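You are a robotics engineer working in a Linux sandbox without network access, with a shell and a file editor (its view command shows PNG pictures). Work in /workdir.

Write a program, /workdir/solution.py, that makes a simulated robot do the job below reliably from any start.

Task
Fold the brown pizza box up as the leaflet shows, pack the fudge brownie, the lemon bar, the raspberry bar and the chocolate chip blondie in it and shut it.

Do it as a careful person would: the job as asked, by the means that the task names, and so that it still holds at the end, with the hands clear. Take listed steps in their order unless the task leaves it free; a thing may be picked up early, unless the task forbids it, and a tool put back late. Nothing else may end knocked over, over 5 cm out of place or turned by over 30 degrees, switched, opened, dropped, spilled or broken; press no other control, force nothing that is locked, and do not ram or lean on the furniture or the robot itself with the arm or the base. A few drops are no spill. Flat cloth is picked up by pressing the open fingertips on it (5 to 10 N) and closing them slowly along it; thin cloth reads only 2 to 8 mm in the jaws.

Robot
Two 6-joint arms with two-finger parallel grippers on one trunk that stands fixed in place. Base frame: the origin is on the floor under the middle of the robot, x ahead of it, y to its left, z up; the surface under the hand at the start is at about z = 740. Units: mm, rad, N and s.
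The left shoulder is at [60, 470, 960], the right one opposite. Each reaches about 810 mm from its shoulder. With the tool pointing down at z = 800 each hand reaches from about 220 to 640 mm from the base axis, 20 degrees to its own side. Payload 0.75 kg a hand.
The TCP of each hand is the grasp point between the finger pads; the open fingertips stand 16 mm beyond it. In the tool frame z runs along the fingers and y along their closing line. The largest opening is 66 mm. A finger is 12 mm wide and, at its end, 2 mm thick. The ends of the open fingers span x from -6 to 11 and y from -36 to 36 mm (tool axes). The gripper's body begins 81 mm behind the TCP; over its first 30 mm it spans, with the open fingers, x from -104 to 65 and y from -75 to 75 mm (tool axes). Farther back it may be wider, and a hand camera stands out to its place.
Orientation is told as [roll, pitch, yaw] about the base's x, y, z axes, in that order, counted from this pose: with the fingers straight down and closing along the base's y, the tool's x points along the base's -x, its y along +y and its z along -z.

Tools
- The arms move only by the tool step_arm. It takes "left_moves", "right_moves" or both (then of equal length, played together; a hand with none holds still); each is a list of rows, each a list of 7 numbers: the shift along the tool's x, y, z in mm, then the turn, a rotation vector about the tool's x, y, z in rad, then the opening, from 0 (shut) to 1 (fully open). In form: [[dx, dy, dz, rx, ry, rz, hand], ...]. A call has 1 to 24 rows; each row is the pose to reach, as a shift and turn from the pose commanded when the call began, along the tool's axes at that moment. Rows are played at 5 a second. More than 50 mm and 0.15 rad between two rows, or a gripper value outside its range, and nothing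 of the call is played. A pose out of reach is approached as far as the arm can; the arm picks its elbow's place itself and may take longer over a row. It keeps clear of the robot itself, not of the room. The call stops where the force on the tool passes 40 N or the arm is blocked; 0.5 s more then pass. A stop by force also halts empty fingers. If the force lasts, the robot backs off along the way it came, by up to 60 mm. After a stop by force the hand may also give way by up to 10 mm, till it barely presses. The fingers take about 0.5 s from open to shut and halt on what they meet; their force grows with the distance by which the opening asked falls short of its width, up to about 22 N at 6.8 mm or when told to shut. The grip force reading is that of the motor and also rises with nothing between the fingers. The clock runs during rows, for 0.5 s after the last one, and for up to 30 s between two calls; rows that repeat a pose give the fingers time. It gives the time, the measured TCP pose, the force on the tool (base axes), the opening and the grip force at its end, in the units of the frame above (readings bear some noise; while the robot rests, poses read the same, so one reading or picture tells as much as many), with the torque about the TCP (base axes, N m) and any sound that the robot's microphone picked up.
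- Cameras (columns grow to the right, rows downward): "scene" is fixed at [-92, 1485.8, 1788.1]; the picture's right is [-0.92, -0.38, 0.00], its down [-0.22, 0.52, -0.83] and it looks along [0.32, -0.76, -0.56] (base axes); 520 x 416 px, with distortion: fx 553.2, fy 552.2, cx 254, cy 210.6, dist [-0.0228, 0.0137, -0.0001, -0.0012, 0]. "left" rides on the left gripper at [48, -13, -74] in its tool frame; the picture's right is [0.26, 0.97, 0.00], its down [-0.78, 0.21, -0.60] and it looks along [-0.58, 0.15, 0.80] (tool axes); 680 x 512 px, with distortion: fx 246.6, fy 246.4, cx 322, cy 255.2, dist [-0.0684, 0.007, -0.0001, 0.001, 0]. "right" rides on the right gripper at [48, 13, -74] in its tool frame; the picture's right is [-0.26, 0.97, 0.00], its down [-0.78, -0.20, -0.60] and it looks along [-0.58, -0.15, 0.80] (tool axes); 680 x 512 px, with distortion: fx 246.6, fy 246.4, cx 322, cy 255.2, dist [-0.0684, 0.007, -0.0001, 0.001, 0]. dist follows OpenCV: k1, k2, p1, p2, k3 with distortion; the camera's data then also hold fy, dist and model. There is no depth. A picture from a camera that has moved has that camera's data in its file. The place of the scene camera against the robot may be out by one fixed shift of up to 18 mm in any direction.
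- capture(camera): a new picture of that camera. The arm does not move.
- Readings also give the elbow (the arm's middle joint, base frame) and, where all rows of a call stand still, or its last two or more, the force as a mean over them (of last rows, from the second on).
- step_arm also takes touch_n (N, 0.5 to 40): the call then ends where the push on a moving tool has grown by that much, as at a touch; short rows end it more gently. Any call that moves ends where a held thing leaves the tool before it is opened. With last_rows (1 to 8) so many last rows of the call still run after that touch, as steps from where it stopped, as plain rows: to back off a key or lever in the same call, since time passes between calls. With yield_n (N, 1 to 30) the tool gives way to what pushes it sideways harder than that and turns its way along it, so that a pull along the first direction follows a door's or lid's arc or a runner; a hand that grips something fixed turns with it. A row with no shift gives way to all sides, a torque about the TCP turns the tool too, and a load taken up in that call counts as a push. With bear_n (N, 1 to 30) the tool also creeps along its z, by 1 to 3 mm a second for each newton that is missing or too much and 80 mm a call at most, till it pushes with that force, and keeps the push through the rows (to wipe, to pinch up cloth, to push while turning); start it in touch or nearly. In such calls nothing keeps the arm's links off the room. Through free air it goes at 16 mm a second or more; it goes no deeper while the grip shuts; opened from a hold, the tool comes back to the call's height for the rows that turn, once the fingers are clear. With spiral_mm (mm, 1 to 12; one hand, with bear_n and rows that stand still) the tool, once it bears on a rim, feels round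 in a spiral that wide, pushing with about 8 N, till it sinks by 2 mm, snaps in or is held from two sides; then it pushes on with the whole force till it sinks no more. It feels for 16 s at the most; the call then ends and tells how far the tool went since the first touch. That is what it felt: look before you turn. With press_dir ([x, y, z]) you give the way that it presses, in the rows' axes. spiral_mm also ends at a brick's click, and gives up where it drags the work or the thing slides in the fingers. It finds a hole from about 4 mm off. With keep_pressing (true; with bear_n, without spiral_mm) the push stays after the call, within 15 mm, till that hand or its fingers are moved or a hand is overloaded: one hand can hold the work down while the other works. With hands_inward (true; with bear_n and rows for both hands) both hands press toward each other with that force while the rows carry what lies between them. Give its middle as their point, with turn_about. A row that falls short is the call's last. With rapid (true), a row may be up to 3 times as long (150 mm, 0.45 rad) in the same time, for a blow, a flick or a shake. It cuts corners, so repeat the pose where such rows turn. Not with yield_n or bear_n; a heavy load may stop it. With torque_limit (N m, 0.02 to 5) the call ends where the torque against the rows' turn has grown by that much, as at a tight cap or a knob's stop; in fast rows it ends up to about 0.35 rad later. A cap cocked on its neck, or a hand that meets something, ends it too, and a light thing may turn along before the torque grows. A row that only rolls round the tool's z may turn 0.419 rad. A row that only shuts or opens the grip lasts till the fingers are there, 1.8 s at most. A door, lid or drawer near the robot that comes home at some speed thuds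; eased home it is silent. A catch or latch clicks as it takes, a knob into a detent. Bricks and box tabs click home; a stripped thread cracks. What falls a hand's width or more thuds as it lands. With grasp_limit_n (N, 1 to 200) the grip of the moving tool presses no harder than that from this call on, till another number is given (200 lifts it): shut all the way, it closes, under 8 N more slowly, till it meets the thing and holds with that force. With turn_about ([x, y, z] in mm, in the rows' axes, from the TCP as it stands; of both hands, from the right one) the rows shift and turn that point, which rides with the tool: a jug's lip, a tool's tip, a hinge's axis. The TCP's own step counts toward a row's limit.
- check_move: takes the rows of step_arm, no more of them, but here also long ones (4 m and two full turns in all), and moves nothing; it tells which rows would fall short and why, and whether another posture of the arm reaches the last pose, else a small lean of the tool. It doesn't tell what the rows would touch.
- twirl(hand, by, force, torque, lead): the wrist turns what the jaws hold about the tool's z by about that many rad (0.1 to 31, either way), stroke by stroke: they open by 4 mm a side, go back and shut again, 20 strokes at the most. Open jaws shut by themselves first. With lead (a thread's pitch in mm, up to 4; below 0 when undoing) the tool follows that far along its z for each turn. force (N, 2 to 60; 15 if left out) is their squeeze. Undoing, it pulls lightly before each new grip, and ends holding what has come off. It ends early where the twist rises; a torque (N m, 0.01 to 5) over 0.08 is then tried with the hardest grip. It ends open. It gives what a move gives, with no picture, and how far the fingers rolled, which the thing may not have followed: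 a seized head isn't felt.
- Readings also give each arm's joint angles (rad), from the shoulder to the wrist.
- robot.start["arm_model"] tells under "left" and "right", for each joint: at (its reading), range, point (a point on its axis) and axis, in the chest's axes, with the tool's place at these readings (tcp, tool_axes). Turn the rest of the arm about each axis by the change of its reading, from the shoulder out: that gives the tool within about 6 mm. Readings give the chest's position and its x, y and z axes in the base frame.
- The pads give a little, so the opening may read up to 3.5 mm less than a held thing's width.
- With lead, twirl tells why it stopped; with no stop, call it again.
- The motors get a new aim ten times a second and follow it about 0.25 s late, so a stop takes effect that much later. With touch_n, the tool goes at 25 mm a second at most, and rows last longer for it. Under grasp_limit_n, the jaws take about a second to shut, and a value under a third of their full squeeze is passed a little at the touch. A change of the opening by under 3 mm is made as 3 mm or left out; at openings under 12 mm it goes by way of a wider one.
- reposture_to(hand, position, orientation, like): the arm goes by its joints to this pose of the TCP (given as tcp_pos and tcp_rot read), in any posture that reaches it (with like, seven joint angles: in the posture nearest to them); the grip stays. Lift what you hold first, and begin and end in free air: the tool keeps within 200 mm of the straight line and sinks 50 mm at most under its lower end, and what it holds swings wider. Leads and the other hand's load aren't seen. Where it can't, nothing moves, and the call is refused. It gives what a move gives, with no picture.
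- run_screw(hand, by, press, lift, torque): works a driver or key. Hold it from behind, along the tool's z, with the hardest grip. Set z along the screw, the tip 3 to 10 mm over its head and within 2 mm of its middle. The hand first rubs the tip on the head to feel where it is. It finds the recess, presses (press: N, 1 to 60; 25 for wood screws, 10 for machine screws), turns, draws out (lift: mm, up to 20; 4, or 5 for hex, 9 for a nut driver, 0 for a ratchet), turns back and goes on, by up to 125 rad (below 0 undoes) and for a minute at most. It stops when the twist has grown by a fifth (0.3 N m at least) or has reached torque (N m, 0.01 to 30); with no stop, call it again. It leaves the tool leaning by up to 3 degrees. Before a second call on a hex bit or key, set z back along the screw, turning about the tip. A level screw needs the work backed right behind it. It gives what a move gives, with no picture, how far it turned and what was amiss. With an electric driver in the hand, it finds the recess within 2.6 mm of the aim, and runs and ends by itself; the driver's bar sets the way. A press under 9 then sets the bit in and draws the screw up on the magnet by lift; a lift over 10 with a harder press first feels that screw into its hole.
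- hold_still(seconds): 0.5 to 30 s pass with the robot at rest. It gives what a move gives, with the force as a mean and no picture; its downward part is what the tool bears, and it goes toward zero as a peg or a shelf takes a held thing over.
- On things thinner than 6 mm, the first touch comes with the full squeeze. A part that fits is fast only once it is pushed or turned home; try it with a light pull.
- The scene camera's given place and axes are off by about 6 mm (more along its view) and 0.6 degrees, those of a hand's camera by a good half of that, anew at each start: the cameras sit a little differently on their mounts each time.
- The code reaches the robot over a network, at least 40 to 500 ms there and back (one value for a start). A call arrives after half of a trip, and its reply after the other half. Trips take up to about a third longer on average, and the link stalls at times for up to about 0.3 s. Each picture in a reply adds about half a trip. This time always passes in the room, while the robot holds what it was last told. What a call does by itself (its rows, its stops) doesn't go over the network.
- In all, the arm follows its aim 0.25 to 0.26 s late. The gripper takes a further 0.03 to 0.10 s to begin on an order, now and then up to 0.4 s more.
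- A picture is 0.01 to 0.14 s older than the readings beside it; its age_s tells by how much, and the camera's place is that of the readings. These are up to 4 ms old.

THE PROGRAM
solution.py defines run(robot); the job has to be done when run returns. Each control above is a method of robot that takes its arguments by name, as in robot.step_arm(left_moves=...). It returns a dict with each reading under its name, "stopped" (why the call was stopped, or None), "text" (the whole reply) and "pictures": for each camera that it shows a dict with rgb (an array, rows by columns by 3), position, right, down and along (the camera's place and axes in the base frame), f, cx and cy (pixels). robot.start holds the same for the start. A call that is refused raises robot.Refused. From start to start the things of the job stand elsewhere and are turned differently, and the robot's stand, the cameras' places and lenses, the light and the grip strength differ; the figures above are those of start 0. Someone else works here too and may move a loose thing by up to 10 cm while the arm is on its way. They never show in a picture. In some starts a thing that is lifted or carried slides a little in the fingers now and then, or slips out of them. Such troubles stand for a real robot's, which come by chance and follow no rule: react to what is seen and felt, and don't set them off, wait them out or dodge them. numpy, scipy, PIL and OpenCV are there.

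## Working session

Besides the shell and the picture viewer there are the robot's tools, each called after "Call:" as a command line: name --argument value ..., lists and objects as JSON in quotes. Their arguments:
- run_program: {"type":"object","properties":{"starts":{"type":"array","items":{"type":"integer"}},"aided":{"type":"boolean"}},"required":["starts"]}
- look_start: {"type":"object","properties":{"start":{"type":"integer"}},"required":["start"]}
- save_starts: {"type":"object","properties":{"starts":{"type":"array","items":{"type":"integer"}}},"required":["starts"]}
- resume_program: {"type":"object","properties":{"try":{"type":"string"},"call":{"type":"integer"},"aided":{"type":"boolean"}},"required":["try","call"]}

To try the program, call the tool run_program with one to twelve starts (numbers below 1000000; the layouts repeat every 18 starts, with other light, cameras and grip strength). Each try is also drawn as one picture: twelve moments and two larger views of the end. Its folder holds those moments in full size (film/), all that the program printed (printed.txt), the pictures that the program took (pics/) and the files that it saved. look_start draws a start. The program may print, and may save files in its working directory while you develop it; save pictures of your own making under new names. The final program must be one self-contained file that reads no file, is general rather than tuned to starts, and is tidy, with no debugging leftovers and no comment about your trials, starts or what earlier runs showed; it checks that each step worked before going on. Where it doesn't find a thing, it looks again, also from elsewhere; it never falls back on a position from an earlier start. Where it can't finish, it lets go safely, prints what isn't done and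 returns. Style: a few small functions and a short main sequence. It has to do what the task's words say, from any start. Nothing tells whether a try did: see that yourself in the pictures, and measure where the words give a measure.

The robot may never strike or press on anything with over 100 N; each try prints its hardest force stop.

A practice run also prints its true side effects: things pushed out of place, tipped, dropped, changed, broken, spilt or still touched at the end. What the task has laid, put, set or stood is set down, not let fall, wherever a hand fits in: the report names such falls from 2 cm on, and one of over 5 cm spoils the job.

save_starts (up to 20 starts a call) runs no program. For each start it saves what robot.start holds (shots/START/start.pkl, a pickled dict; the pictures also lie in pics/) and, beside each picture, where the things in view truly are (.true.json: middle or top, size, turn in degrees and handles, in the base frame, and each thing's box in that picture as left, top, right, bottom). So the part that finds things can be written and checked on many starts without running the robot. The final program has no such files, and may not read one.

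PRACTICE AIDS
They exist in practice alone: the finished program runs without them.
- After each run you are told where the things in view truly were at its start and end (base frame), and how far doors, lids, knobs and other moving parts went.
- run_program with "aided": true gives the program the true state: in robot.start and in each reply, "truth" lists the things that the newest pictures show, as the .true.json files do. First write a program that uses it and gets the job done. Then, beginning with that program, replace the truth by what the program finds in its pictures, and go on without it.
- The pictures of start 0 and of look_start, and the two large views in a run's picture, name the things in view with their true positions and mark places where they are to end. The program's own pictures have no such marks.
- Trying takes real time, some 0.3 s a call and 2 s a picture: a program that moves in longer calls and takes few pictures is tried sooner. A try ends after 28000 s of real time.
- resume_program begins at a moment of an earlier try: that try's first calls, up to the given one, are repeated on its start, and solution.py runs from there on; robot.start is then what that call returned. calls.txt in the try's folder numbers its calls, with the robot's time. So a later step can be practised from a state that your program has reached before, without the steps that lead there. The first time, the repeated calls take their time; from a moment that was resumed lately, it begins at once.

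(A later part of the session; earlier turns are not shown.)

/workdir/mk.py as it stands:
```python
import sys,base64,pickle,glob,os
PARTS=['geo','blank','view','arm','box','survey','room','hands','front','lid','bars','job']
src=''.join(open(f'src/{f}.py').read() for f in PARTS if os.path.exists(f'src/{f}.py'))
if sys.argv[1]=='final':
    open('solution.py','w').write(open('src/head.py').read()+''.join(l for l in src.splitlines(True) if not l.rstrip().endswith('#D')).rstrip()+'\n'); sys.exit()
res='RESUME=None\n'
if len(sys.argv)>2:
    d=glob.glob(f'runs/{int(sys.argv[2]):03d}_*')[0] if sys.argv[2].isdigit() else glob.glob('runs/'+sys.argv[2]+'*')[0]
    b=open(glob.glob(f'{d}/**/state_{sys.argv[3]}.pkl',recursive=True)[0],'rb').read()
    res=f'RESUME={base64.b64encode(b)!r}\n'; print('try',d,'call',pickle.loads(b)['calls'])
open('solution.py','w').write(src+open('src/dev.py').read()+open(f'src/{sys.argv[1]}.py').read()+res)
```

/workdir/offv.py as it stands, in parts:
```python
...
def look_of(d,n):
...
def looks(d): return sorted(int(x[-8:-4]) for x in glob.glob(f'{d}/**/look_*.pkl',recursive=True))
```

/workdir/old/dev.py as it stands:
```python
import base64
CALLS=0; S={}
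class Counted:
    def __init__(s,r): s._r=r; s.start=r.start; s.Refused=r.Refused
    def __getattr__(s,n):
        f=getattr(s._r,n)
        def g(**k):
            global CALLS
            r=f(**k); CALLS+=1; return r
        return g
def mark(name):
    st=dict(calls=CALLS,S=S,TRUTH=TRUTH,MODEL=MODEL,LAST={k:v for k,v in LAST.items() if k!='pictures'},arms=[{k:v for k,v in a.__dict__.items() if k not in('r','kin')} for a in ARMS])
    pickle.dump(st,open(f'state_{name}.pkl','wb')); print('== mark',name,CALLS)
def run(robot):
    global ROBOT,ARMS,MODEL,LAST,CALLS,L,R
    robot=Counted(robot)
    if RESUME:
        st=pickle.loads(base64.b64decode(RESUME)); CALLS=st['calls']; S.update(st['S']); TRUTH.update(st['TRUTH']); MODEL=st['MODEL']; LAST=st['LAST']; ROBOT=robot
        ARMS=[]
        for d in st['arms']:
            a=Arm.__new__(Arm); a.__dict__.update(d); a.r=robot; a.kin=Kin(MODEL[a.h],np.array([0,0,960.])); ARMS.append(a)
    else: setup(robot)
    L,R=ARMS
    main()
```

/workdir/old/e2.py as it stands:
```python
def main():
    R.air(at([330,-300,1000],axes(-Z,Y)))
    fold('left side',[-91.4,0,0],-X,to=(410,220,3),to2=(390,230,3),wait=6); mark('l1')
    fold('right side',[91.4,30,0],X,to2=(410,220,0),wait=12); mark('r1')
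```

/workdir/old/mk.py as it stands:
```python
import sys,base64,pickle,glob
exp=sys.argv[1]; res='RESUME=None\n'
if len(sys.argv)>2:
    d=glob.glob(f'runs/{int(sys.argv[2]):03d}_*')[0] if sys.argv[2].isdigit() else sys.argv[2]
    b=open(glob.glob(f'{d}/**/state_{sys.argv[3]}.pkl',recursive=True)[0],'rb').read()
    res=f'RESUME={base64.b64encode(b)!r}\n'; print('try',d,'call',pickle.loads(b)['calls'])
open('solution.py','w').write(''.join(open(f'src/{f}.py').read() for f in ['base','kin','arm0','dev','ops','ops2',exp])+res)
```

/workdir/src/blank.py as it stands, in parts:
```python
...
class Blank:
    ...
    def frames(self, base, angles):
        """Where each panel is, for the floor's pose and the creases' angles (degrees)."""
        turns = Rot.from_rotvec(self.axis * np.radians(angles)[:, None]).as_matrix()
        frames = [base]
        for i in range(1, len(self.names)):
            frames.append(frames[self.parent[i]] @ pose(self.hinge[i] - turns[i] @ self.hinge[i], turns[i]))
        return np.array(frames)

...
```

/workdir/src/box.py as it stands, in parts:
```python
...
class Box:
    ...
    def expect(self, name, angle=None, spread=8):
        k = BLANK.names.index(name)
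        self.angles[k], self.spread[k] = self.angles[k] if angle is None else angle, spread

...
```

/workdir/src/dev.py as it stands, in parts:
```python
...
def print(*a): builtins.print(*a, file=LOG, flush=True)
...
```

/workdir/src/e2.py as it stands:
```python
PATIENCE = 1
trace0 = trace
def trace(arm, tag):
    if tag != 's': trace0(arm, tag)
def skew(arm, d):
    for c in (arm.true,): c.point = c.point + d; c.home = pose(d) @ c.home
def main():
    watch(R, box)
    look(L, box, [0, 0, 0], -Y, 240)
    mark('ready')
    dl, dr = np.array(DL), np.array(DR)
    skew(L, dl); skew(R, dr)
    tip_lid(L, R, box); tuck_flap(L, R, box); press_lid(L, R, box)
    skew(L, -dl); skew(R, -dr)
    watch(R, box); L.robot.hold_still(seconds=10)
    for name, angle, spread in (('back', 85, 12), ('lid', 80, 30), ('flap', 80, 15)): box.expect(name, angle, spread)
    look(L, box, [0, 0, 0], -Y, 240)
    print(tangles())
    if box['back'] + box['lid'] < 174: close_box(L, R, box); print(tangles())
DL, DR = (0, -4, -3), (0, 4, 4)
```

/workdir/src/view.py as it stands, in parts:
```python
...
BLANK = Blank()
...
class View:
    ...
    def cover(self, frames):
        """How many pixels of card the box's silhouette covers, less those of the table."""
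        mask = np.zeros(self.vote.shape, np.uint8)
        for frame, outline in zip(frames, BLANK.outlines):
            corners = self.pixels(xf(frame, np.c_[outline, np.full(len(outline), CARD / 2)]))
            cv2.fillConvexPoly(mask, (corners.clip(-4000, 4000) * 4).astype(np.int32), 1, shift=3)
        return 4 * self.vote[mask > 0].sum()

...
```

Call:
resume_program --try "107_start24" --call 1240 --aided true

```text
start 24: the program ran to its end; ended at 2112 s after 53 calls; force stops 0; side effects: bake box flap is still touched; picture: runs/115_start24/film.png
truly, at the start (base frame, mm): brown pizza box middle [442.0, 93.0, 741.0], turned -19.0 degrees; fudge brownie middle [680.0, -244.0, 754.0], turned 89.0 degrees; brown pizza box inside top [442.0, 94.0, 743.0], turned -19.0 degrees; lemon bar middle [686.0, -169.0, 754.0], turned 87.0 degrees; raspberry bar middle [570.0, -236.0, 754.0], turned 85.0 degrees; chocolate chip blondie middle [576.0, -161.0, 754.0], turned 83.0 degrees; brown pizza box left front ear middle [290.0, 15.0, 741.0], turned to -0.0 degrees (shut 90.0, open 0.0); brown pizza box left side middle [330.0, 131.0, 741.0], turned to 0.0 degrees (shut 90.0, open 0.0); brown pizza box inner wall middle [383.0, -80.0, 741.0], turned to -0.0 degrees (shut 90.0, open 0.0); brown pizza box wall top middle [392.0, -52.0, 741.0], turned to -0.0 degrees (shut 90.0, open 0.0); brown pizza box front wall middle [402.0, -24.0, 741.0], turned to -0.0 degrees (shut 90.0, open 0.0); brown pizza box left back ear middle [369.0, 247.0, 741.0], turned to 0.0 degrees (shut 90.0, open 0.0); brown pizza box right front ear middle [514.0, -61.0, 741.0], turned to -0.0 degrees (shut 90.0, open 0.0); brown pizza box back wall middle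 [481.0, 209.0, 741.0], turned to -0.0 degrees (shut 90.0, open 0.0); air vent middle [410.0, -395.0, 751.0], turned -90.0 degrees; brown pizza box right side middle [553.0, 55.0, 741.0], turned to 0.0 degrees (shut 90.0, open 0.0)
truly, at the end (base frame, mm): brown pizza box middle [478.0, 165.0, 741.0], turned -2.0 degrees; fudge brownie middle [443.0, 202.0, 753.0], turned -1.0 degrees; brown pizza box inside top [478.0, 166.0, 743.0], turned -2.0 degrees; lemon bar middle [515.0, 201.0, 753.0], turned -1.0 degrees; raspberry bar middle [442.0, 125.0, 753.0], turned -1.0 degrees; chocolate chip blondie middle [515.0, 124.0, 753.0], turned -2.0 degrees; brown pizza box lid flap middle [478.0, 194.0, 968.0], turned to 4.8 degrees (shut 90.0, open 0.0); brown pizza box lid middle [480.0, 247.0, 868.0], turned to 59.6 degrees (shut 90.0, open 0.0); brown pizza box left lid wing middle [391.0, 230.0, 861.0], turned to 85.1 degrees (shut 90.0, open 0.0); brown pizza box right lid wing middle [567.0, 224.0, 861.0], turned to 89.0 degrees (shut 90.0, open 0.0); brown pizza box wall top middle [475.0, 71.0, 795.0], turned to 82.9 degrees (shut 90.0, open 0.0); brown pizza box inner wall middle [475.0, 75.0, 769.0], turned to 96.3 degrees (shut 90.0, open 0.0); brown pizza box left side middle [386.0, 167.0, 768.0], turned to 89.2 degrees (shut 90.0, open 0.0); brown pizza box front wall middle [475.0, 68.0, 768.0], turned to 89.5 degrees (shut 90.0, open 0.0); brown pizza box right side middle [569.0, 162.0, 768.0], turned to 89.2 degrees (shut 90.0, open 0.0); brown pizza box left front ear middle [412.0, 73.0, 768.0], turned to 89.6 degrees (shut 90.0, open 0.0)
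truly, parts that move: brown pizza box left front ear turns from 90 (shut) to 0 (open) degrees: -0 at the start, -0 to 90.5 on the way, 89.6 at the end; brown pizza box left side turns from 90 (shut) to 0 (open) degrees: 0 at the start, 0 to 89.2 on the way, 89.2 at the end; brown pizza box inner wall turns from 90 (shut) to 0 (open) degrees: -0 at the start, -0 to 96.3 on the way, 96.3 at the end; brown pizza box wall top turns from 90 (shut) to 0 (open) degrees: -0 at the start, -0 to 83.2 on the way, 82.9 at the end; brown pizza box front wall turns from 90 (shut) to 0 (open) degrees: -0 at the start, -0 to 90.5 on the way, 89.5 at the end; brown pizza box left back ear turns from 90 (shut) to 0 (open) degrees: 0 at the start, 0 to 90.8 on the way, 86.5 at the end; brown pizza box right front ear turns from 90 (shut) to 0 (open) degrees: -0 at the start, -0 to -0 on the way, -0 at the end; brown pizza box back wall turns from 90 (shut) to 0 (open) degrees: -0 at the start, -0 to 90.5 on the way, 49.5 at the end
```

```bash
cd /workdir; cat runs/115*/log.txt | cut -c1-600; sed -i 's/^DL, DR = .*/DL, DR = (0, -4, -3), (0, 4, 4)/' src/e2.py; python mk.py e2 107_start24 pack_bars
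```

```text
1245 2008s  [474 168] -1 sh0.88 err [1.1 1.4] -0.4 to90(83) in90(96)
== mark ready 1245 2008s
     tipped[g57 F3 li63,lbe90,ba90,rbe90] caught<-1,-5,1,0>[g66 F1 lw87,li67,fl56] bent[g60 F3 li74,fl85,ba86] in<1,5,1,0>[g58 F4 li77,fl53,ba90]
   ! 1276 ['stopped in row 2 (right hand): the held thing left the tool; ']
     down<3,3,1,0>[g24 F-0 li88,fl-6] off<-2,-4,-2,0>[g24 F-2 fl4] press[g0 F8 fl-1] eased[g0 F-2 fl2]
1293 2112s  [477 168] -2 sh0.80 err [0.4 1.6] -0.0 to90(83) in90(96) ba88(50) li88(60) fl65(5) lbe82(86)
{'left front ear': 89.6, 'left': 89.2, 'front': 89.5, 'top': 82.9, 'inner': 96.3, 'left wing': 85.1, 'lid': 59.6, 'flap': 4.8, 'left back ear': 86.5, 'back': 49.5, 'right wing': 89.0, 'right back ear': 86.5, 'right': 89.2, 'right front ear': 89.6}
try runs/107_start24 call 1240
```

Call:
resume_program --try "107_start24" --call 1240 --aided true

```text
start 24: the program ran to its end; ended at 2112 s after 53 calls; force stops 0; side effects: none; picture: runs/116_start24/film.png
truly, at the start (base frame, mm): brown pizza box middle [442.0, 93.0, 741.0], turned -19.0 degrees; fudge brownie middle [680.0, -244.0, 754.0], turned 89.0 degrees; brown pizza box inside top [442.0, 94.0, 743.0], turned -19.0 degrees; lemon bar middle [686.0, -169.0, 754.0], turned 87.0 degrees; raspberry bar middle [570.0, -236.0, 754.0], turned 85.0 degrees; chocolate chip blondie middle [576.0, -161.0, 754.0], turned 83.0 degrees; brown pizza box left front ear middle [290.0, 15.0, 741.0], turned to -0.0 degrees (shut 90.0, open 0.0); brown pizza box left side middle [330.0, 131.0, 741.0], turned to 0.0 degrees (shut 90.0, open 0.0); brown pizza box inner wall middle [383.0, -80.0, 741.0], turned to -0.0 degrees (shut 90.0, open 0.0); brown pizza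 box wall top middle [392.0, -52.0, 741.0], turned to -0.0 degrees (shut 90.0, open 0.0); brown pizza box front wall middle [402.0, -24.0, 741.0], turned to -0.0 degrees (shut 90.0, open 0.0); brown pizza box left back ear middle [369.0, 247.0, 741.0], turned to 0.0 degrees (shut 90.0, open 0.0); brown pizza box right front ear middle [514.0, -61.0, 741.0], turned to -0.0 degrees (shut 90.0, open 0.0); brown pizza box back wall middle [481.0, 209.0, 741.0], turned to -0.0 degrees (shut 90.0, open 0.0); air vent middle [410.0, -395.0, 751.0], turned -90.0 degrees; brown pizza box right side middle [553.0, 55.0, 741.0], turned to 0.0 degrees (shut 90.0, open 0.0)
truly, at the end (base frame, mm): brown pizza box inside top [474.0, 167.0, 743.0], turned -1.0 degrees; brown pizza box lid middle [474.0, 173.0, 792.0], turned to 93.9 degrees (shut 90.0, open 0.0); brown pizza box wall top middle [472.0, 72.0, 795.0], turned to 83.2 degrees (shut 90.0, open 0.0); brown pizza box inner wall middle [472.0, 76.0, 769.0], turned to 96.2 degrees (shut 90.0, open 0.0); brown pizza box lid flap middle [473.0, 80.0, 767.0], turned to 85.6 degrees (shut 90.0, open 0.0); brown pizza box left lid wing middle [387.0, 172.0, 771.0], turned to 88.0 degrees (shut 90.0, open 0.0); brown pizza box right lid wing middle [561.0, 168.0, 771.0], turned to 89.6 degrees (shut 90.0, open 0.0); brown pizza box front wall middle [472.0, 69.0, 768.0], turned to 89.5 degrees (shut 90.0, open 0.0); brown pizza box left side middle [383.0, 167.0, 768.0], turned to 89.6 degrees (shut 90.0, open 0.0); brown pizza box right side middle [566.0, 164.0, 768.0], turned to 89.6 degrees (shut 90.0, open 0.0); brown pizza box back wall middle [476.0, 263.0, 768.0], turned to 87.7 degrees (shut 90.0, open 0.0); air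 vent middle [410.0, -395.0, 751.0], turned -90.0 degrees; bottle collar middle [500.0, -395.0, 752.0], turned -90.0 degrees; small baking sheet middle [628.0, -203.0, 746.0], turned 86.0 degrees; box leaflet middle [767.0, 177.0, 873.0], turned -104.0 degrees; travel cap middle [585.0, -410.0, 761.0], turned -90.0 degrees
truly, parts that move: brown pizza box left front ear turns from 90 (shut) to 0 (open) degrees: -0 at the start, -0 to 90.4 on the way, 89.6 at the end; brown pizza box left side turns from 90 (shut) to 0 (open) degrees: 0 at the start, 0 to 89.6 on the way, 89.6 at the end; brown pizza box inner wall turns from 90 (shut) to 0 (open) degrees: -0 at the start, -0 to 96.2 on the way, 96.2 at the end; brown pizza box wall top turns from 90 (shut) to 0 (open) degrees: -0 at the start, -0 to 83.2 on the way, 83.2 at the end; brown pizza box front wall turns from 90 (shut) to 0 (open) degrees: -0 at the start, -0 to 90.5 on the way, 89.5 at the end; brown pizza box left back ear turns from 90 (shut) to 0 (open) degrees: 0 at the start, 0 to 90.1 on the way, 89.5 at the end; brown pizza box right front ear turns from 90 (shut) to 0 (open) degrees: -0 at the start, -0 to -0 on the way, -0 at the end; brown pizza box back wall turns from 90 (shut) to 0 (open) degrees: -0 at the start, -0 to 90.5 on the way, 87.7 at the end
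```

```bash
cd /workdir; cat runs/116*/log.txt | cut -c1-600
```

```text
1245 2008s  [474 168] -1 sh0.87 err [1.  1.5] -0.4 to90(83) in90(96)
== mark ready 1245 2008s
     tipped[g57 F3 li52,lbe90,ba90,rbe90] caught[g66 F2 li66,fl63] bent<-1,4,0,0>[g60 F3 li70,fl84,ba87] in[g57 F3 li66,fl108,ba90] down[g23 F2 li78] off<0,-5,0,0>[g23 F-3 li90,fl89,ba87] press[g0 F7 li94,fl86] eased[g0 F-2 ]
1293 2111s  [474 169] -1 sh0.81 err [1.  1.7] -0.4 to90(83) in90(96) ba90 li92 fl55(86) lbe82(90) lw84(88) rbe85(90)
{'left front ear': 89.6, 'left': 89.6, 'front': 89.5, 'top': 83.2, 'inner': 96.2, 'left wing': 88.0, 'lid': 93.9, 'flap': 85.6, 'left back ear': 89.5, 'back': 87.7, 'right wing': 89.6, 'right back ear': 89.5, 'right': 89.6, 'right front ear': 89.6}
```

```bash
cd /workdir; cat src/box.py; sed -n 28,75p src/hands.py; cat offv.py; cat t31.py; ls runs/115*/pics
```

```text
# ---------------------------------------------------------------- finding the box
TABLE = 740.0
EVERY_EDGE = np.ones(len(BLANK.owner), bool)


def on_table(x, y, yaw):
    return pose([x, y, TABLE], turn(Z, yaw))


def slide_to_fit(views, base, angles, span, swing):
    """Shift and turn the box on the table till card is where it should be and table is round it."""
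    frames = BLANK.frames(base, angles)
    card = placed(frames, BLANK.face_owner, BLANK.face)
    around = xf(base, np.mgrid[-200:201:20, -270:440:20, 0:1].reshape(3, -1).T)
    tests = []
    for view in views:
        bare = around[np.isinf(BLANK.hits(frames, view.T[:3, 3], around).min(0))]
        tests.append((view, cv2.GaussianBlur((view.card - 0.5) * view.clear, (0, 0), 2.5),
                      xf(inv(base), np.r_[card, bare]), np.r_[np.ones(len(card)), -np.ones(len(bare))]))

    def score(B):
        return sum(view.read(image, view.pixels(xf(B, points))) @ signs for view, image, points, signs in tests)

    count = 4 if span > 60 else 2
    step = np.array([span, span, swing]) / count
    while step[0] > 2.5:
        moves = np.mgrid[(slice(-count, count + 1),) * 3].reshape(3, -1).T * step
        base = max((base @ pose([x, y, 0], turn(Z, yaw)) for x, y, yaw in moves), key=score)
        step, count = step / 2, 2 if step[0] > 12 else 1
    return base


def fit_edges(views, base, angles, expected, spread, slack, reaches, chosen=EVERY_EDGE):
    """Refine the box's pose and creases on its edges; also how sure that is, and what share of them is found."""
    start, prior = base, 1 / np.r_[slack, spread] ** 2
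    for reach in reaches:
        frames = BLANK.frames(base, angles)
        pivots = np.r_[[base[:3, 3]] * 3, placed(frames, np.arange(len(angles)), BLANK.hinge)]
        pins = np.radians(np.r_[base[:3, :3].T, placed(frames, np.arange(len(angles)), BLANK.axis, 0)])
        found = []
        for view in views:
            index, point, normal, outline, miss, strength = view.matches(frames, angles, chosen, reach)
            slope = np.stack([((view.pixels(point + 0.1 * e) - view.pixels(point)) * normal).sum(1) * 10
                              for e in (X, Y, Z)], 1)
            turning = np.einsum('nkj,nj->nk', np.cross(pins, point[:, None] - pivots), slope)
            turning[:, 3:] *= BLANK.moves[:, BLANK.owner[index]].T
            found.append((np.c_[slope @ base[:3, :3], turning], miss, strength > 0.3, outline))
        J, miss, good, outline = map(np.concatenate, zip(*found))
        noise, change = np.where(outline, 1.15, 2.8), np.zeros(len(prior))
        for _ in range(3):
            weight = good / noise ** 2 / (1 + ((miss - J @ change) / (noise * (0.2 * reach + 0.3))) ** 2)
            sureness = J.T * weight @ J + np.diag(prior)
            pull = np.r_[offset(inv(base) @ start), expected - angles] * prior
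            change = np.linalg.solve(sureness, J.T @ (weight * miss) + pull)
        base, angles = base @ nudged(change[:6]), angles + change[6:]
    return base, angles, sureness, (good & outline & (abs(miss) < 1.2)).sum() / max(outline.sum(), 80)


def scan_crease(views, base, angles, k, expected, spread):
    """The angle of crease k at which the panels that it carries best match the pictures."""
    def score(angle):
        tried = np.where(np.arange(len(angles)) == k, angle, angles)
        frames = BLANK.frames(base, tried)
        total = -2 * ((angle - expected) / spread) ** 2
        for view in views:
            _, _, pixel, normal, outline = view.edges(frames, tried, BLANK.moves[k, BLANK.owner])
            total += (view.strength(pixel, normal, outline, 2)[1].max(1) - 0.36) @ (1 + outline) + view.cover(frames) / 150
        return total

    lowest = -50 if 'ear' in BLANK.names[k] else -3
    return max(np.arange(max(expected - 2.5 * spread, lowest), min(expected + 2.5 * spread, 130), 2.5), key=score)


class Box:
    """What is known of the box: the pose of its floor and the angle of each crease."""

    def __init__(self):
        self.base = self.spot = on_table(430, 220, 0)
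        self.room = None
        self.angles, self.spread = np.zeros(len(BLANK.names)), np.full(len(BLANK.names), 0.2)

    def __getitem__(self, name):
        return self.angles[BLANK.names.index(name)]

    @property
    def yaw(self):
        return heading(self.base[:3, 0])

    def point(self, *local):
        return xf(self.base, local)

    def expect(self, name, angle=None, spread=8):
        k = BLANK.names.index(name)
        self.angles[k], self.spread[k] = self.angles[k] if angle is None else angle, spread

    def fit(self, views, span, swing, spread):
        """The box as pictures show it this near to where it was: (share of its edges found, pose, angles, their spread)."""
        slack, open_ = [30, 30, 0.6, 0.15, 0.15, 10], np.flatnonzero(spread > 6)
        base = slide_to_fit(views, on_table(*self.base[:2, 3], self.yaw), self.angles, span, swing)
        settled = ~BLANK.moves[open_].any(0)[BLANK.owner]
        base, angles, _, _ = fit_edges(views, base, self.angles, self.angles, spread, slack, (10, 5, 3), settled)
        for k in 2 * sorted(open_, key=lambda k: -spread[k]):
            angles[k] = scan_crease(views, base, angles, k, self.angles[k], spread[k])
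        base, angles, sureness, share = fit_edges(views, base, angles, self.angles, spread, slack, (5, 3, 2, 2))
        return share, base, angles, np.hypot(np.sqrt(np.diag(inv(sureness)))[6:], np.where(spread > 0.3, 3, 0))

    def locate(self, views):
        """Update from pictures, if the box is found in them. Where they fit badly, more may have changed."""
        self.before = self.base, self.angles.copy(), self.spread.copy()  #D
        doubt = np.where(self.spread > 0.3, np.maximum(self.spread, 16), self.spread)
        best = self.fit(views, 24, 8, self.spread)
        self.share = best[0]; self.alt = ''  #D
        for wider in ((130, 40, self.spread), (24, 8, doubt)):
            if best[0] < 0.7:
                best = max(best, self.fit(views, *wider), key=lambda fit: fit[0] + 0.08 * (fit is best))
                self.alt += f'>{best[0]:.2f}'  #D
        if best[0] > 0.55:
            _, self.base, self.angles, self.spread = best
        return best[0] > 0.55


def steps(start, end, count):
    return np.linspace(start, end, count + 1)[1:]


def watch(right, box):
    """Put the right hand where it sees the box from the front, out of the left hand's way."""
    middle = np.r_[np.clip(box.base[:2, 3], (380, 130), (460, 280)), TABLE]
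    right.travel(at(middle + (-60, -340, 230), leaning(42, 80, 15)))
    right.go(right.T, 66, grasp_limit_n=200)


def look(arm, box, point, out, height=115):
    """Find the box from above a point of it, and again from higher up if need be. Gives the jaws' poses there."""
    for lift in (0, 90, 170):
        T = arm.drawn_in(Jaws(arm, box, point, out).outer(10, height + lift))
        if not arm.joints_for([on_way for on_way, _ in arm.line(T)]):
            arm.rise(max(T[2, 3] + 50 - arm.T[2, 3], 0), step=40)
            arm.travel(arm.drawn_in(pose(50 * Z) @ T))
        arm.go(T, 66, step=40, grasp_limit_n=200)
        views = [a.view() for a in (arm, arm.other) if a.gap > 60]
        before = box.base[:3, 3]
        if box.locate(views):
            compare(box, views)  #D
            if norm(box.base[:3, 3] - before) < 50:
                return Jaws(arm, box, point, out)
        else: compare(box, views, 'LOST')  #D
    raise Trouble('the box is not where it can be seen')


def land(arm, jaws, x, gap, weight, nudge=0):
    """Set the outer fingertip on the table at x and lean till the inner one bears too. Gives that tilt and height."""
    tilt = -4.
    arm.go(jaws.outer(x + nudge, 90, tilt, gap), gap)
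    arm.travel(arm.T)
    arm.go(jaws.outer(x + nudge, 8, tilt, gap), step=14)
    if nudge:
        arm.follow(arm.line(jaws.outer(x + nudge, 2, tilt, gap), step=3))
        arm.go(jaws.outer(x, 1.5, tilt, gap), step=3)
    arm.go(jaws.outer(x, -1, tilt, gap), step=4)
    for share in (0.6, 1, 1):
        arm.press([(jaws.outer(x, -0.5, tilt, gap), gap)] * 2, -share * weight * Z, jaws.tip(20))
    while tilt < -1.5 and arm.moment @ jaws.along < 0.004 * arm.force[2]:
        tilt += 0.3
        arm.press([(jaws.outer(x, -0.5, tilt, gap), gap)] * 2, -weight * Z)
    return tilt, -0.5 - gap * sin(tilt)


def drag(arm, box, spot):
import pickle,glob,json,time,sys,os
from PIL import Image
for f in ('geo','blank','view','arm','box','survey','room','hands','front','lid','bars'):
    if os.path.exists(f'/workdir/src/{f}.py'): exec(open(f'/workdir/src/{f}.py').read())
np.set_printoptions(precision=1,suppress=True,linewidth=220)
from tools import load,sheet
def draw(v,frames,angles,scale=1.5,reach=3):
    im=cv2.resize(np.clip(v.rgb*210,0,255).astype(np.uint8),None,fx=scale,fy=scale,interpolation=cv2.INTER_CUBIC)
    i,p,n,o,off,top=v.matches(frames,angles,np.ones(len(BLANK.owner),bool),reach)
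    for u,oo,t in zip(v.pixels(p),o,top):
        c=(255,0,0) if t<0.25 else (0,200,0) if oo else (0,80,255)
        cv2.circle(im,tuple((((u+0.5)*scale-0.5)*8).round().astype(int)),12,c,-1,cv2.LINE_AA,3)
    return im
class Fake:
    def __init__(s,n): s.start=pickle.load(open(f'/workdir/shots/{n}/start.pkl','rb'))
def arms(n=0):
    r=Fake(n); L,R=Arm(r,'left'),Arm(r,'right'); L.other,R.other=R,L; return L,R
HAND=np.array([(0,36,16),(0,-36,16),(0,75,-81),(0,-75,-81),(65,0,-70),(-125,30,-105),(-125,-30,-105),(-125,0,-150),(45,0,-200),(-45,0,-200),(0,45,-200),(0,-45,-200)],float)
def look_of(d,n):
    P=pickle.load(open(glob.glob(f'{d}/**/look_{n:04d}.pkl',recursive=True)[0],'rb'))
    k=sum('capture' in l for l in open(d+'/calls.txt') if l.split() and l.split()[0].strip(':.').isdigit() and int(l.split()[0].strip(':.'))>n)
    f=[x[:-4] for x in sorted(glob.glob(d+'/pics/*.png'),key=lambda x:int(os.path.basename(x).split('_')[0]))]; f=f[:len(f)-k]
    while not all(x.endswith(c) for (c,_),x in zip(P['T'],f[-len(P['T']):])): f=f[:-1]
    f=f[-len(P['T']):]
    V=[]
    for (c,T),x in zip(P['T'],f): assert x.endswith(c),(x,c); v=View(load(x),c); v.T=T; V.append(v)
    b=Box(); b.base,b.angles,b.spread=P['before']; b.angles=b.angles.copy(); b.spread=b.spread.copy()
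    tb,ta=P['truth']; true=np.array([ta.get(k,np.nan) for k in BLANK.names])
    return V,b,P['after'],true,(inv(P['gauge'])@on_table(*tb['centre'][:2],tb['yaw']) if tb else None)
def looks(d): return sorted(int(x[-8:-4]) for x in glob.glob(f'{d}/**/look_*.pkl',recursive=True))
from offv import *
for d,n in (('runs/107_start24',1273),('runs/107_start20',1222)):
    V,b,after,true,tb=look_of(d,n)
    for name,a,s in (('back',70,14),('lid',65,30),('flap',70,20)): b.expect(name,a,s)
    t=time.time(); ok=b.locate(V)
    print(d,ok,'%.2f'%b.share,b.alt,[(k,round(b[k]),round(true[BLANK.names.index(k)])) for k in ('back','lid','flap')],'%.1fs'%(time.time()-t))
    for st in ((88,92,85),(88,78,60),(52,55,50)):
        for k,a in zip(('back','lid','flap'),st): b.expect(k,a)
        print('   ',st,[round(v.cover(BLANK.frames(tb,b.angles))) for v in V])
1311_left.json
1311_left.png
1315_left.json
1315_left.png
1316_right.json
1316_right.png
1364_left.json
1364_left.png
1365_right.json
1365_right.png
```

```bash
cd /workdir; sed -n 40,97p src/view.py; cat src/blank.py
```

```text
    @staticmethod
    def read(image, pixels):
        return map_coordinates(image, [pixels[..., 1], pixels[..., 0]], order=1)

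    def cover(self, frames):
        """How many pixels of card the box's silhouette covers, less those of the table."""
        mask = np.zeros(self.vote.shape, np.uint8)
        for frame, outline in zip(frames, BLANK.outlines):
            corners = self.pixels(xf(frame, np.c_[outline, np.full(len(outline), CARD / 2)]))
            cv2.fillConvexPoly(mask, (corners.clip(-4000, 4000) * 4).astype(np.int32), 1, shift=3)
        return 4 * self.vote[mask > 0].sum()

    def edges(self, frames, angles, chosen):
        """Of the chosen edge points those in sight: (index, place, pixel, outward normal, against the table?)."""
        index = np.flatnonzero(chosen)
        owner, eye = BLANK.owner[index], self.T[:3, 3]
        point, out = placed(frames, owner, BLANK.point[index]), placed(frames, owner, BLANK.out[index], 0)
        face, crease = frames[owner, :3, 2], BLANK.crease[index]
        side = unit(np.cross(np.cross(face, out), point - eye))
        side *= np.where((side * out).sum(1) < 0, -1, 1)[:, None]
        pixel = self.pixels(point)
        normal = unit(side @ self.T[:3, :2])
        rim = point + CARD / 2 * np.where(crease[:, None] < 0, np.sign((side * face).sum(1))[:, None] * face, side)
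        beyond = eye + self.rays(self.pixels(rim) + 3 * normal)
        outline = np.isinf(BLANK.hits(frames, eye, beyond).min(0))
        covered = (1 - BLANK.hits(frames, eye, point).min(0)) * norm(point - eye, axis=1) > 5
        keep = ~covered & (self.read(self.clear, pixel) > 0.99) & (outline | (crease < 0) | (abs(angles[crease]) > 30))
        keep &= ~outline | (self.read(self.grey, self.pixels(rim) + 7 * normal) > -0.55)
        point = np.where(outline[:, None], rim, point)[keep]
        return index[keep], point, self.pixels(point), normal[keep], outline[keep]

    def strength(self, pixel, normal, outline, reach):
        """How much it looks like the edge (0 to 1) at each half pixel along each normal."""
        steps = np.arange(-reach - 3, reach + 3.1, 0.5)
        along = np.array([-2.5, 0, 2.5])[:, None, None, None] * (normal @ [[0, 1], [-1, 0]])[:, None]
        line = pixel[:, None] + steps[:, None] * normal[:, None]
        blue, grey = (self.read(image, line + along).mean(0) for image in (self.blue, self.grey))
        warm, clear = self.read(self.warm, line), self.read(self.clear, line)

        def rise(values, half):
            return values[:, 6 + half:values.shape[1] - 6 + half] - values[:, 6 - half:values.shape[1] - 6 - half]

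        against = rise(blue, 2).clip(0) / 0.25 * np.clip(-rise(warm, 5) / 0.25, 0, 1)
        shade = sum(abs(rise(np.roll(grey, k, 1), 2)) for k in (-3, -1, 1, 3)) / 4 / 0.12
        value = np.where(outline[:, None], against, shade) * clear[:, 6:-6]
        return steps[6:-6], value / (1 + value)

    def matches(self, frames, angles, chosen, reach):
        """Edge points in sight with the offset (pixels) of the edge found near each, and its strength."""
        index, point, pixel, normal, outline = self.edges(frames, angles, chosen)
        steps, value = self.strength(pixel, normal, outline, reach)
        best = (value * (1 - 0.4 * (steps / reach) ** 2)).argmax(1)
        top = value[np.arange(len(best)), best]
        peak = (value - 0.75 * top[:, None]).clip(0) * (abs(steps - steps[best, None]) < 2.2)
        return index, point, normal, outline, peak @ steps / (peak.sum(1) + 1e-9), top


# ---------------------------------------------------------------- the blank
# Its own frame: x toward the right wall, y toward the lid, z up from the table.
CARD = 2.7


def panel_list():
    """(name, parent, outline laid flat); outlines run anticlockwise and begin with their crease."""
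    def mirrored(points, sx, sy=1):
        points = np.array(points, float) * [sx, sy]
        return points if sx * sy > 0 else np.roll(points[::-1], 2, 0)

    def strip(y0, half0, y1, half1):
        return np.sign(y1 - y0) * np.array([(-half0, 0), (half0, 0), (half1, 0), (-half1, 0)]) \
            + np.outer([y0, y0, y1, y1], [0, 1])

    wall = [(91.4, 93.3), (91.4, -93.3), (144.5, -93.3), (144.5, 93.3)]
    ear = [(94.8, 93.3), (142.7, 93.3), (142.7, 134), (133, 153.8), (94.8, 153.8)]
    wing = [(85.6, 326.6), (85.6, 156.6), (95.6, 157.8), (107.8, 167.8), (121, 185.6), (130.8, 205), (130.8, 305.6)]
    tab = [(66.5, -208.6), (33, -208.6), (34, -211.3), (65.5, -211.3)]
    panels = [('floor', None, strip(-96.5, 91.4, 96.7, 91.4)),
              ('front', 'floor', strip(-96.5, 93, -149.7, 93)),
              ('top', 'front', strip(-149.7, 91, -156.3, 90)),
              ('inner', 'top', strip(-156.3, 88.9, -208.6, 85.3)),
              ('back', 'floor', strip(96.7, 91.4, 149.7, 91.4)),
              ('lid', 'back', strip(149.7, 85.6, 331.8, 85.6)),
              ('flap', 'lid', strip(331.8, 82, 377.6, 70))]
    for side, sx in (('left', -1), ('right', 1)):
        panels += [(side, 'floor', mirrored(wall, sx)),
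                   (side + ' front ear', side, mirrored(ear, sx, -1)),
                   (side + ' back ear', side, mirrored(ear, sx)),
                   (side + ' wing', 'lid', mirrored(wing, sx)),
                   (side + ' tab', 'inner', mirrored(tab, sx))]
    return panels


class Blank:
    """The panels as a tree of hinges, with points along their edges and on their faces."""

    def __init__(self):
        self.names, parents, self.outlines = zip(*panel_list())
        count = len(self.names)
        self.parent = [self.names.index(p) if p else -1 for p in parents]
        self.hinge = np.array([[*o[0], CARD / 2] for o in self.outlines])
        self.axis = np.array([unit([*(o[1] - o[0]), 0]) for o in self.outlines])
        self.moves = np.eye(count, dtype=bool)
        for i in range(1, count):
            self.moves[:, i] |= self.moves[:, self.parent[i]]
        self.sides = np.zeros((count, 3, 7))
        edges = []
        for i, outline in enumerate(self.outlines):
            for k, (a, b) in enumerate(zip(outline, np.roll(outline, -1, 0))):
                along, steps = unit(b - a), int(norm(b - a) / 6)
                out = np.array([along[1], -along[0]])
                self.sides[i, :, k] = [*out, -out @ a]
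                edges += [(i, *(a + (b - a) * (j + 0.5) / steps), CARD / 2, *out, 0) for j in range(steps)]
        edges = np.array(edges)
        self.owner, self.point, self.out = edges[:, 0].astype(int), edges[:, 1:4], edges[:, 4:]
        beside = self.flat_panel(self.point + 0.5 * self.out)
        self.crease = np.where(beside < 0, -1, np.maximum(beside, self.owner))
        grid = np.mgrid[-140:141:14, -203:378:14, 0:1].reshape(3, -1).T + CARD / 2 * Z
        owner = self.flat_panel(grid)
        self.face, self.face_owner = grid[owner >= 0], owner[owner >= 0]

    def within(self, xy):
        """Whether points (panel, point, 2) lie within their panel's outline."""
        return (xy @ self.sides[:, :2] + self.sides[:, 2:]).max(2) <= 0

    def flat_panel(self, points):
        inside = self.within(points[None, :, :2])
        return np.where(inside.any(0), inside.argmax(0), -1)

    def frames(self, base, angles):
        """Where each panel is, for the floor's pose and the creases' angles (degrees)."""
        turns = Rot.from_rotvec(self.axis * np.radians(angles)[:, None]).as_matrix()
        frames = [base]
        for i in range(1, len(self.names)):
            frames.append(frames[self.parent[i]] @ pose(self.hinge[i] - turns[i] @ self.hinge[i], turns[i]))
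        return np.array(frames)

    def hits(self, frames, eye, points):
        """How far along each ray from the eye (1 at its point) it meets each panel; inf where it misses."""
        origin = (eye - frames[:, None, :3, 3]) @ frames[:, :3, :3]
        rays = (points - eye) @ frames[:, :3, :3]
        far = (CARD / 2 - origin[..., 2]) / (rays[..., 2] + 1e-9)
        return np.where(self.within(origin[..., :2] + far[..., None] * rays[..., :2]) & (far > 0), far, np.inf)


def placed(frames, owner, points, shift=1):
    return np.einsum('nij,nj->ni', frames[owner, :3, :3], points) + shift * frames[owner, :3, 3]
```

```bash
cd /workdir; cat > t33.py <<'E'
from offv import *
H=((90,92,85),(88,86,85),(88,80,85),(86,72,60),(83,63,50),(68,58,50),(50,57,50))
ims=[]
for d in ('runs/112_start24','runs/116_start24','runs/115_start24','runs/110_start24','runs/107_start24','runs/107_start20'):
    n=looks(d)[-1] if '107' not in d else {'4':1273,'0':1222}[d[-1]]
    V,b,after,true,tb=look_of(d,n)
    print(d,[true[BLANK.names.index(k)] for k in ('back','lid','flap')],[round(after[1][BLANK.names.index(k)]) for k in ('back','lid','flap')])
    b.angles=after[1].copy(); rows=[]
    for st in H:
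        for k,a in zip(('back','lid','flap'),st): b.expect(k,a)
        rows.append([round(v.cover(BLANK.frames(after[0],b.angles))) for v in V])
    rows=np.array(rows); print((rows-rows[0]).T, rows[0])
    if d[5:8] in ('112','115','110'): ims.append(np.concatenate([np.clip(v.rgb*210,0,255).astype(np.uint8) for v in V],1))
Image.fromarray(np.concatenate(ims)).resize((1020,1152)).save('v/shut.png')
E
python t33.py
```

```text
runs/112_start24 [np.float64(89.6), np.float64(92.4), np.float64(87.4)] [91, 90, 58]
[[     0   -376   -763  -5656  -9424 -12755 -25490]
 [     0   -100   -232   -576  -2069  -3532  -4579]] [37206  7188]
runs/116_start24 [np.float64(87.7), np.float64(93.9), np.float64(85.6)] [90, 92, 55]
[[     0    -14   -378  -5320  -9136 -11896 -26305]
 [     0    -84   -240   -608  -2125  -3457  -4434]] [37970  7259]
runs/115_start24 [np.float64(49.5), np.float64(59.6), np.float64(4.8)] [88, 88, 65]
[[     0     -7   -397  -5190  -8230  -3379 -15008]
 [     0    -80   -212   -420    318   2709   4323]] [16742  5500]
runs/110_start24 [np.float64(83.2), np.float64(62.6), np.float64(23.2)] [83, 63, 28]
[[     0    224    560   6140  10705  -2398 -22288]
 [     0    -64   -168   -216    698  -1061  -2366]] [37627  3690]
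runs/107_start24 [np.float64(51.0), np.float64(52.7), np.float64(43.8)] [93, 84, 68]
[[    0    24  -319 -4874 -7938 -7076 14118]
 [    0   -80  -224  -436   768  2970  4842]] [19041  5937]
runs/107_start20 [np.float64(52.1), np.float64(57.8), np.float64(-3.1)] [85, 93, 57]
[[     0     80   -244  -4973  -8741   -795 -14422]
 [     0    -88   -252   -532    483   3508   5168]] [23139  6208]
```

View /workdir/v/shut.png

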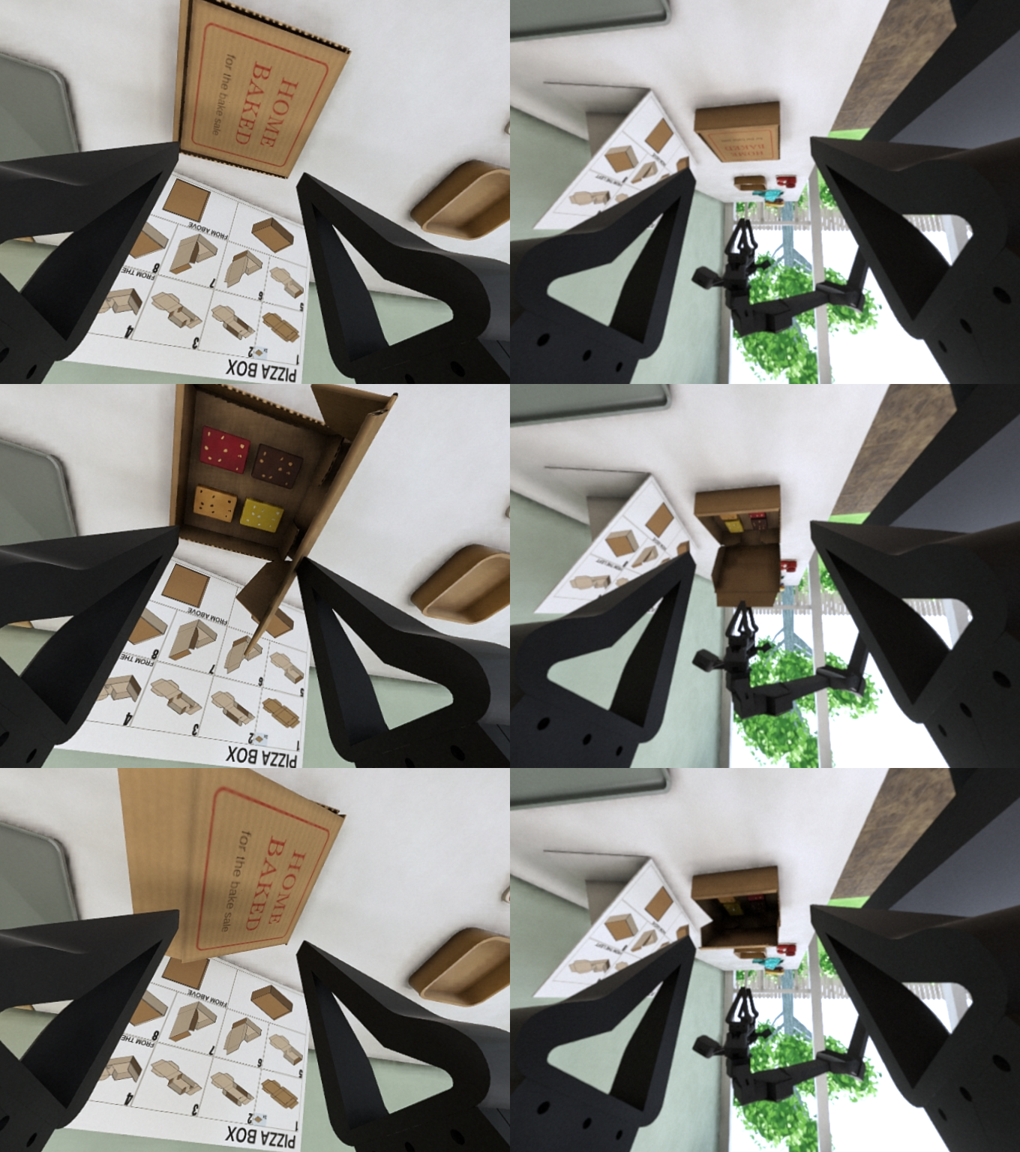

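```bash
cd /workdir; python - <<'E'
from PIL import Image
import numpy as np
f=['1334','1337','1340','1343']
im=[np.array(Image.open(f'runs/111_start24/pics/{x}_right.png').convert('RGB')) for x in f]
Image.fromarray(np.concatenate([np.concatenate(im[:2],1),np.concatenate(im[2:],1)])).resize((1020,768)).save('v/in.png')
E
grep -h "mark raise_lid" -B2 runs/107*/log.txt runs/106*/log.txt | grep -o "fl[0-9]*([0-9]*)\|fl[0-9]* " | tr '\n' ' '; grep -h -o "e-\?[0-9]*,-\?[0-9]*,-\?[0-9]* z" runs/107*/log.txt | tr '\n' ' '
```

```text
fl65(62) fl49(44) fl55(60) fl54  fl64(60) e1,-1,0 z e1,2,-0 z e1,-2,2 z e2,1,0 z e4,1,-1 z e0,-1,0 z e1,0,0 z e1,1,-0 z e1,-2,2 z e1,1,-0 z e0,0,0 z e1,0,-1 z e1,1,-0 z e0,-3,2 z e-0,2,-0 z e0,0,-2 z e-0,-0,-0 z e1,1,-2 z e2,0,2 z e2,2,-2 z e1,0,0 z e-1,-0,-2 z e1,1,-2 z e1,1,0 z e2,0,-0 z e-0,1,-1 z e1,1,-1 z e-1,-0,-1 z e-0,2,1 z e-0,1,0 z e1,0,-0 z e-2,2,-1 z e1,0,-0 z e-1,-0,0 z e1,1,-2 z e0,2,0 z e-1,1,-1 z e-0,1,-2 z e1,1,0 z e-1,1,0 z e-1,2,0 z e1,1,-0 z e-2,-0,0 z e-1,1,0 z e-0,1,0 z e-2,2,0 z e-1,1,-1 z e-1,0,-1 z e-1,-1,-0 z e0,0,0 z e0,0,-0 z e2,0,-0 z e-0,-2,0 z e0,-1,0 z e-1,-1,-2 z e0,-1,0 z e0,1,-0 z e3,0,-0 z e-1,-2,-2 z e-1,-3,-2 z e-1,-1,-1 z e1,2,-0 z e-1,0,0 z e0,2,-1 z e0,0,-1 z e-0,-2,-2 z e-1,-1,0 z e2,2,-0 z e1,1,-0 z e0,2,-0 z e-1,-1,-0 z e-1,-1,0 z e1,2,0 z e-1,2,-0 z e0,1,-0 z e-2,1,-0 z e0,0,0 z e1,2,-0 z e-0,4,-0 z e0,1,-1 z e-2,2,-0 z e-1,-1,-1 z e2,2,2 z e-0,1,-0 z e0,1,-1 z e-2,0,-0 z e-1,-1,-1 z e1,2,-0 z e-1,2,10 z e0,2,0 z e-1,0,-1 z e1,1,0 z e2,4,-0 z e-0,1,-2 z e-2,1,-0 z e-1,-1,-1 z e1,1,0 z e5,4,-0 z e-0,1,-2 z e-1,0,-0 z e-1,-1,0 z e1,1,0 z e2,5,-0 z e-0,1,-2 z e-2,2,-0 z e-1,-1,0 z e1,0,0 z e4,6,-0 z e-0,1,-2 z e-1,-1,0 z e1,1,0 z e3,5,-0 z e1,1,-2 z e-1,0,-0 z e-1,0,-1 z e1,1,0 z e3,6,-0 z e-0,0,-2 z e-1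,0,-0 z e-1,-1,-1 z e1,1,0 z e3,7,-0 z e-0,1,-2 z e-2,2,-0 z e-1,-1,-1 z e1,1,0 z e2,3,-0 z e1,1,0 z e-3,3,-0 z e-1,-1,0 z e-0,1,-2 z e-0,1,0 z e1,0,-1 z e-1,-1,-1 z e-1,1,-0 z e1,1,0 z e1,6,-0 z e-0,1,-2 z e-3,1,-0 z e-2,1,-0 z e1,1,0 z e2,5,-0 z e-0,1,-2 z e-2,-1,-0 z e-3,-1,0 z e-1,-1,0 z e-2,-1,1 z e-1,-1,0 z e-2,1,-2 z e-2,-1,-0 z e-3,-1,0 z e-1,-2,1 z e1,1,-0 z e-2,-1,-1 z e-2,1,-2 z e-16,1,-0 z e-5,-1,0 z e2,1,2 z e1,-0,-0 z e-3,-2,0 z e-1,-0,-2 z e-2,0,-0 z e2,-0,2 z e1,1,1 z e-2,-1,-0 z e2,-0,2 z e2,1,2 z e1,-0,-0 z e-0,-1,-0 z e-2,1,0 z e2,-0,-0 z e2,-0,-2 z e1,2,2 z e1,-0,-0 z e0,-2,-0 z e-1,-0,2 z e-1,-2,-1 z e-1,-1,0 z e0,1,0 z e-2,-0,-2 z e0,-2,-0 z e-1,-0,-0 z e-1,-1,0 z e-2,1,0 z e-1,-0,1 z e-2,-0,0 z e-1,1,-0 z e-1,-0,-0 z e-2,-2,1 z e0,-0,0 z e-1,1,0 z e-1,-1,0 z e-1,-0,-0 z e0,-1,0 z e-0,-0,0 z e-0,-0,-0 z e-1,-0,-0 z e-1,-1,-1 z e-0,-0,0 z e-1,1,0 z e-2,-0,-2 z e-0,-0,-0 z e-1,-0,-0 z e-2,3,0 z e-0,-0,0 z e-2,1,0 z e-1,-0,-0 z e-2,2,0 z e-0,-1,0 z e-1,1,-0 z e-1,-0,-0 z e-1,-1,0 z e-0,-1,0 z e-3,1,0 z e-1,-0,-0 z e-1,2,-0 z e-0,-0,0 z e-2,1,-0 z e-0,-0,-0 z e-1,-0,-0 z e-3,2,-0 z e-0,-0,0 z e-3,-0,-0 z e-1,-0,-0 z e-1,-0,-0 z e-2,2,-0 z e-0,-0,0 z e-3,2,-0 z e-1,2,-1 z e-0,1,-1 z e1,4,-0 z e-0,-0,0 z e-3,3,-0 z e-0,1,-1 z e-0,1,-1 z e5,1,16 z e-0,-0,0 z e-1,2,0 z e-0,1,0 z e-0,5,-0 z e-0,-0,0 z e-3,2,-0 z e-1,-0,0 z e-0,-0,-1 z e2,5,4 z e-0,-0,0 z e-1,1,-1 z e-0,-0,0 z e2,5,0 z e-0,-0,0 z e-2,1,0 z e-1,2,-1 z e-0,1,-1 z e1,3,-0 z e-0,-0,0 z e-0,2,-1 z e-0,1,-1 z e2,-0,4 z e-0,-0,0 z e-1,2,0 z e-0,1,-1 z e-0,3,-0 z e-0,-0,0 z e-1,1,-1 z e-0,-0,-1 z e2,3,-0 z e-0,-0,0 z e-0,1,-1 z e-0,-0,-1 z e3,3,-0 z e-0,-0,0 z e-3,2,-0 z e-1,2,0 z e-0,1,-1 z e1,4,-0 z e-0,-0,0 z grep: runs/106*/log.txt: No such file or directory
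```

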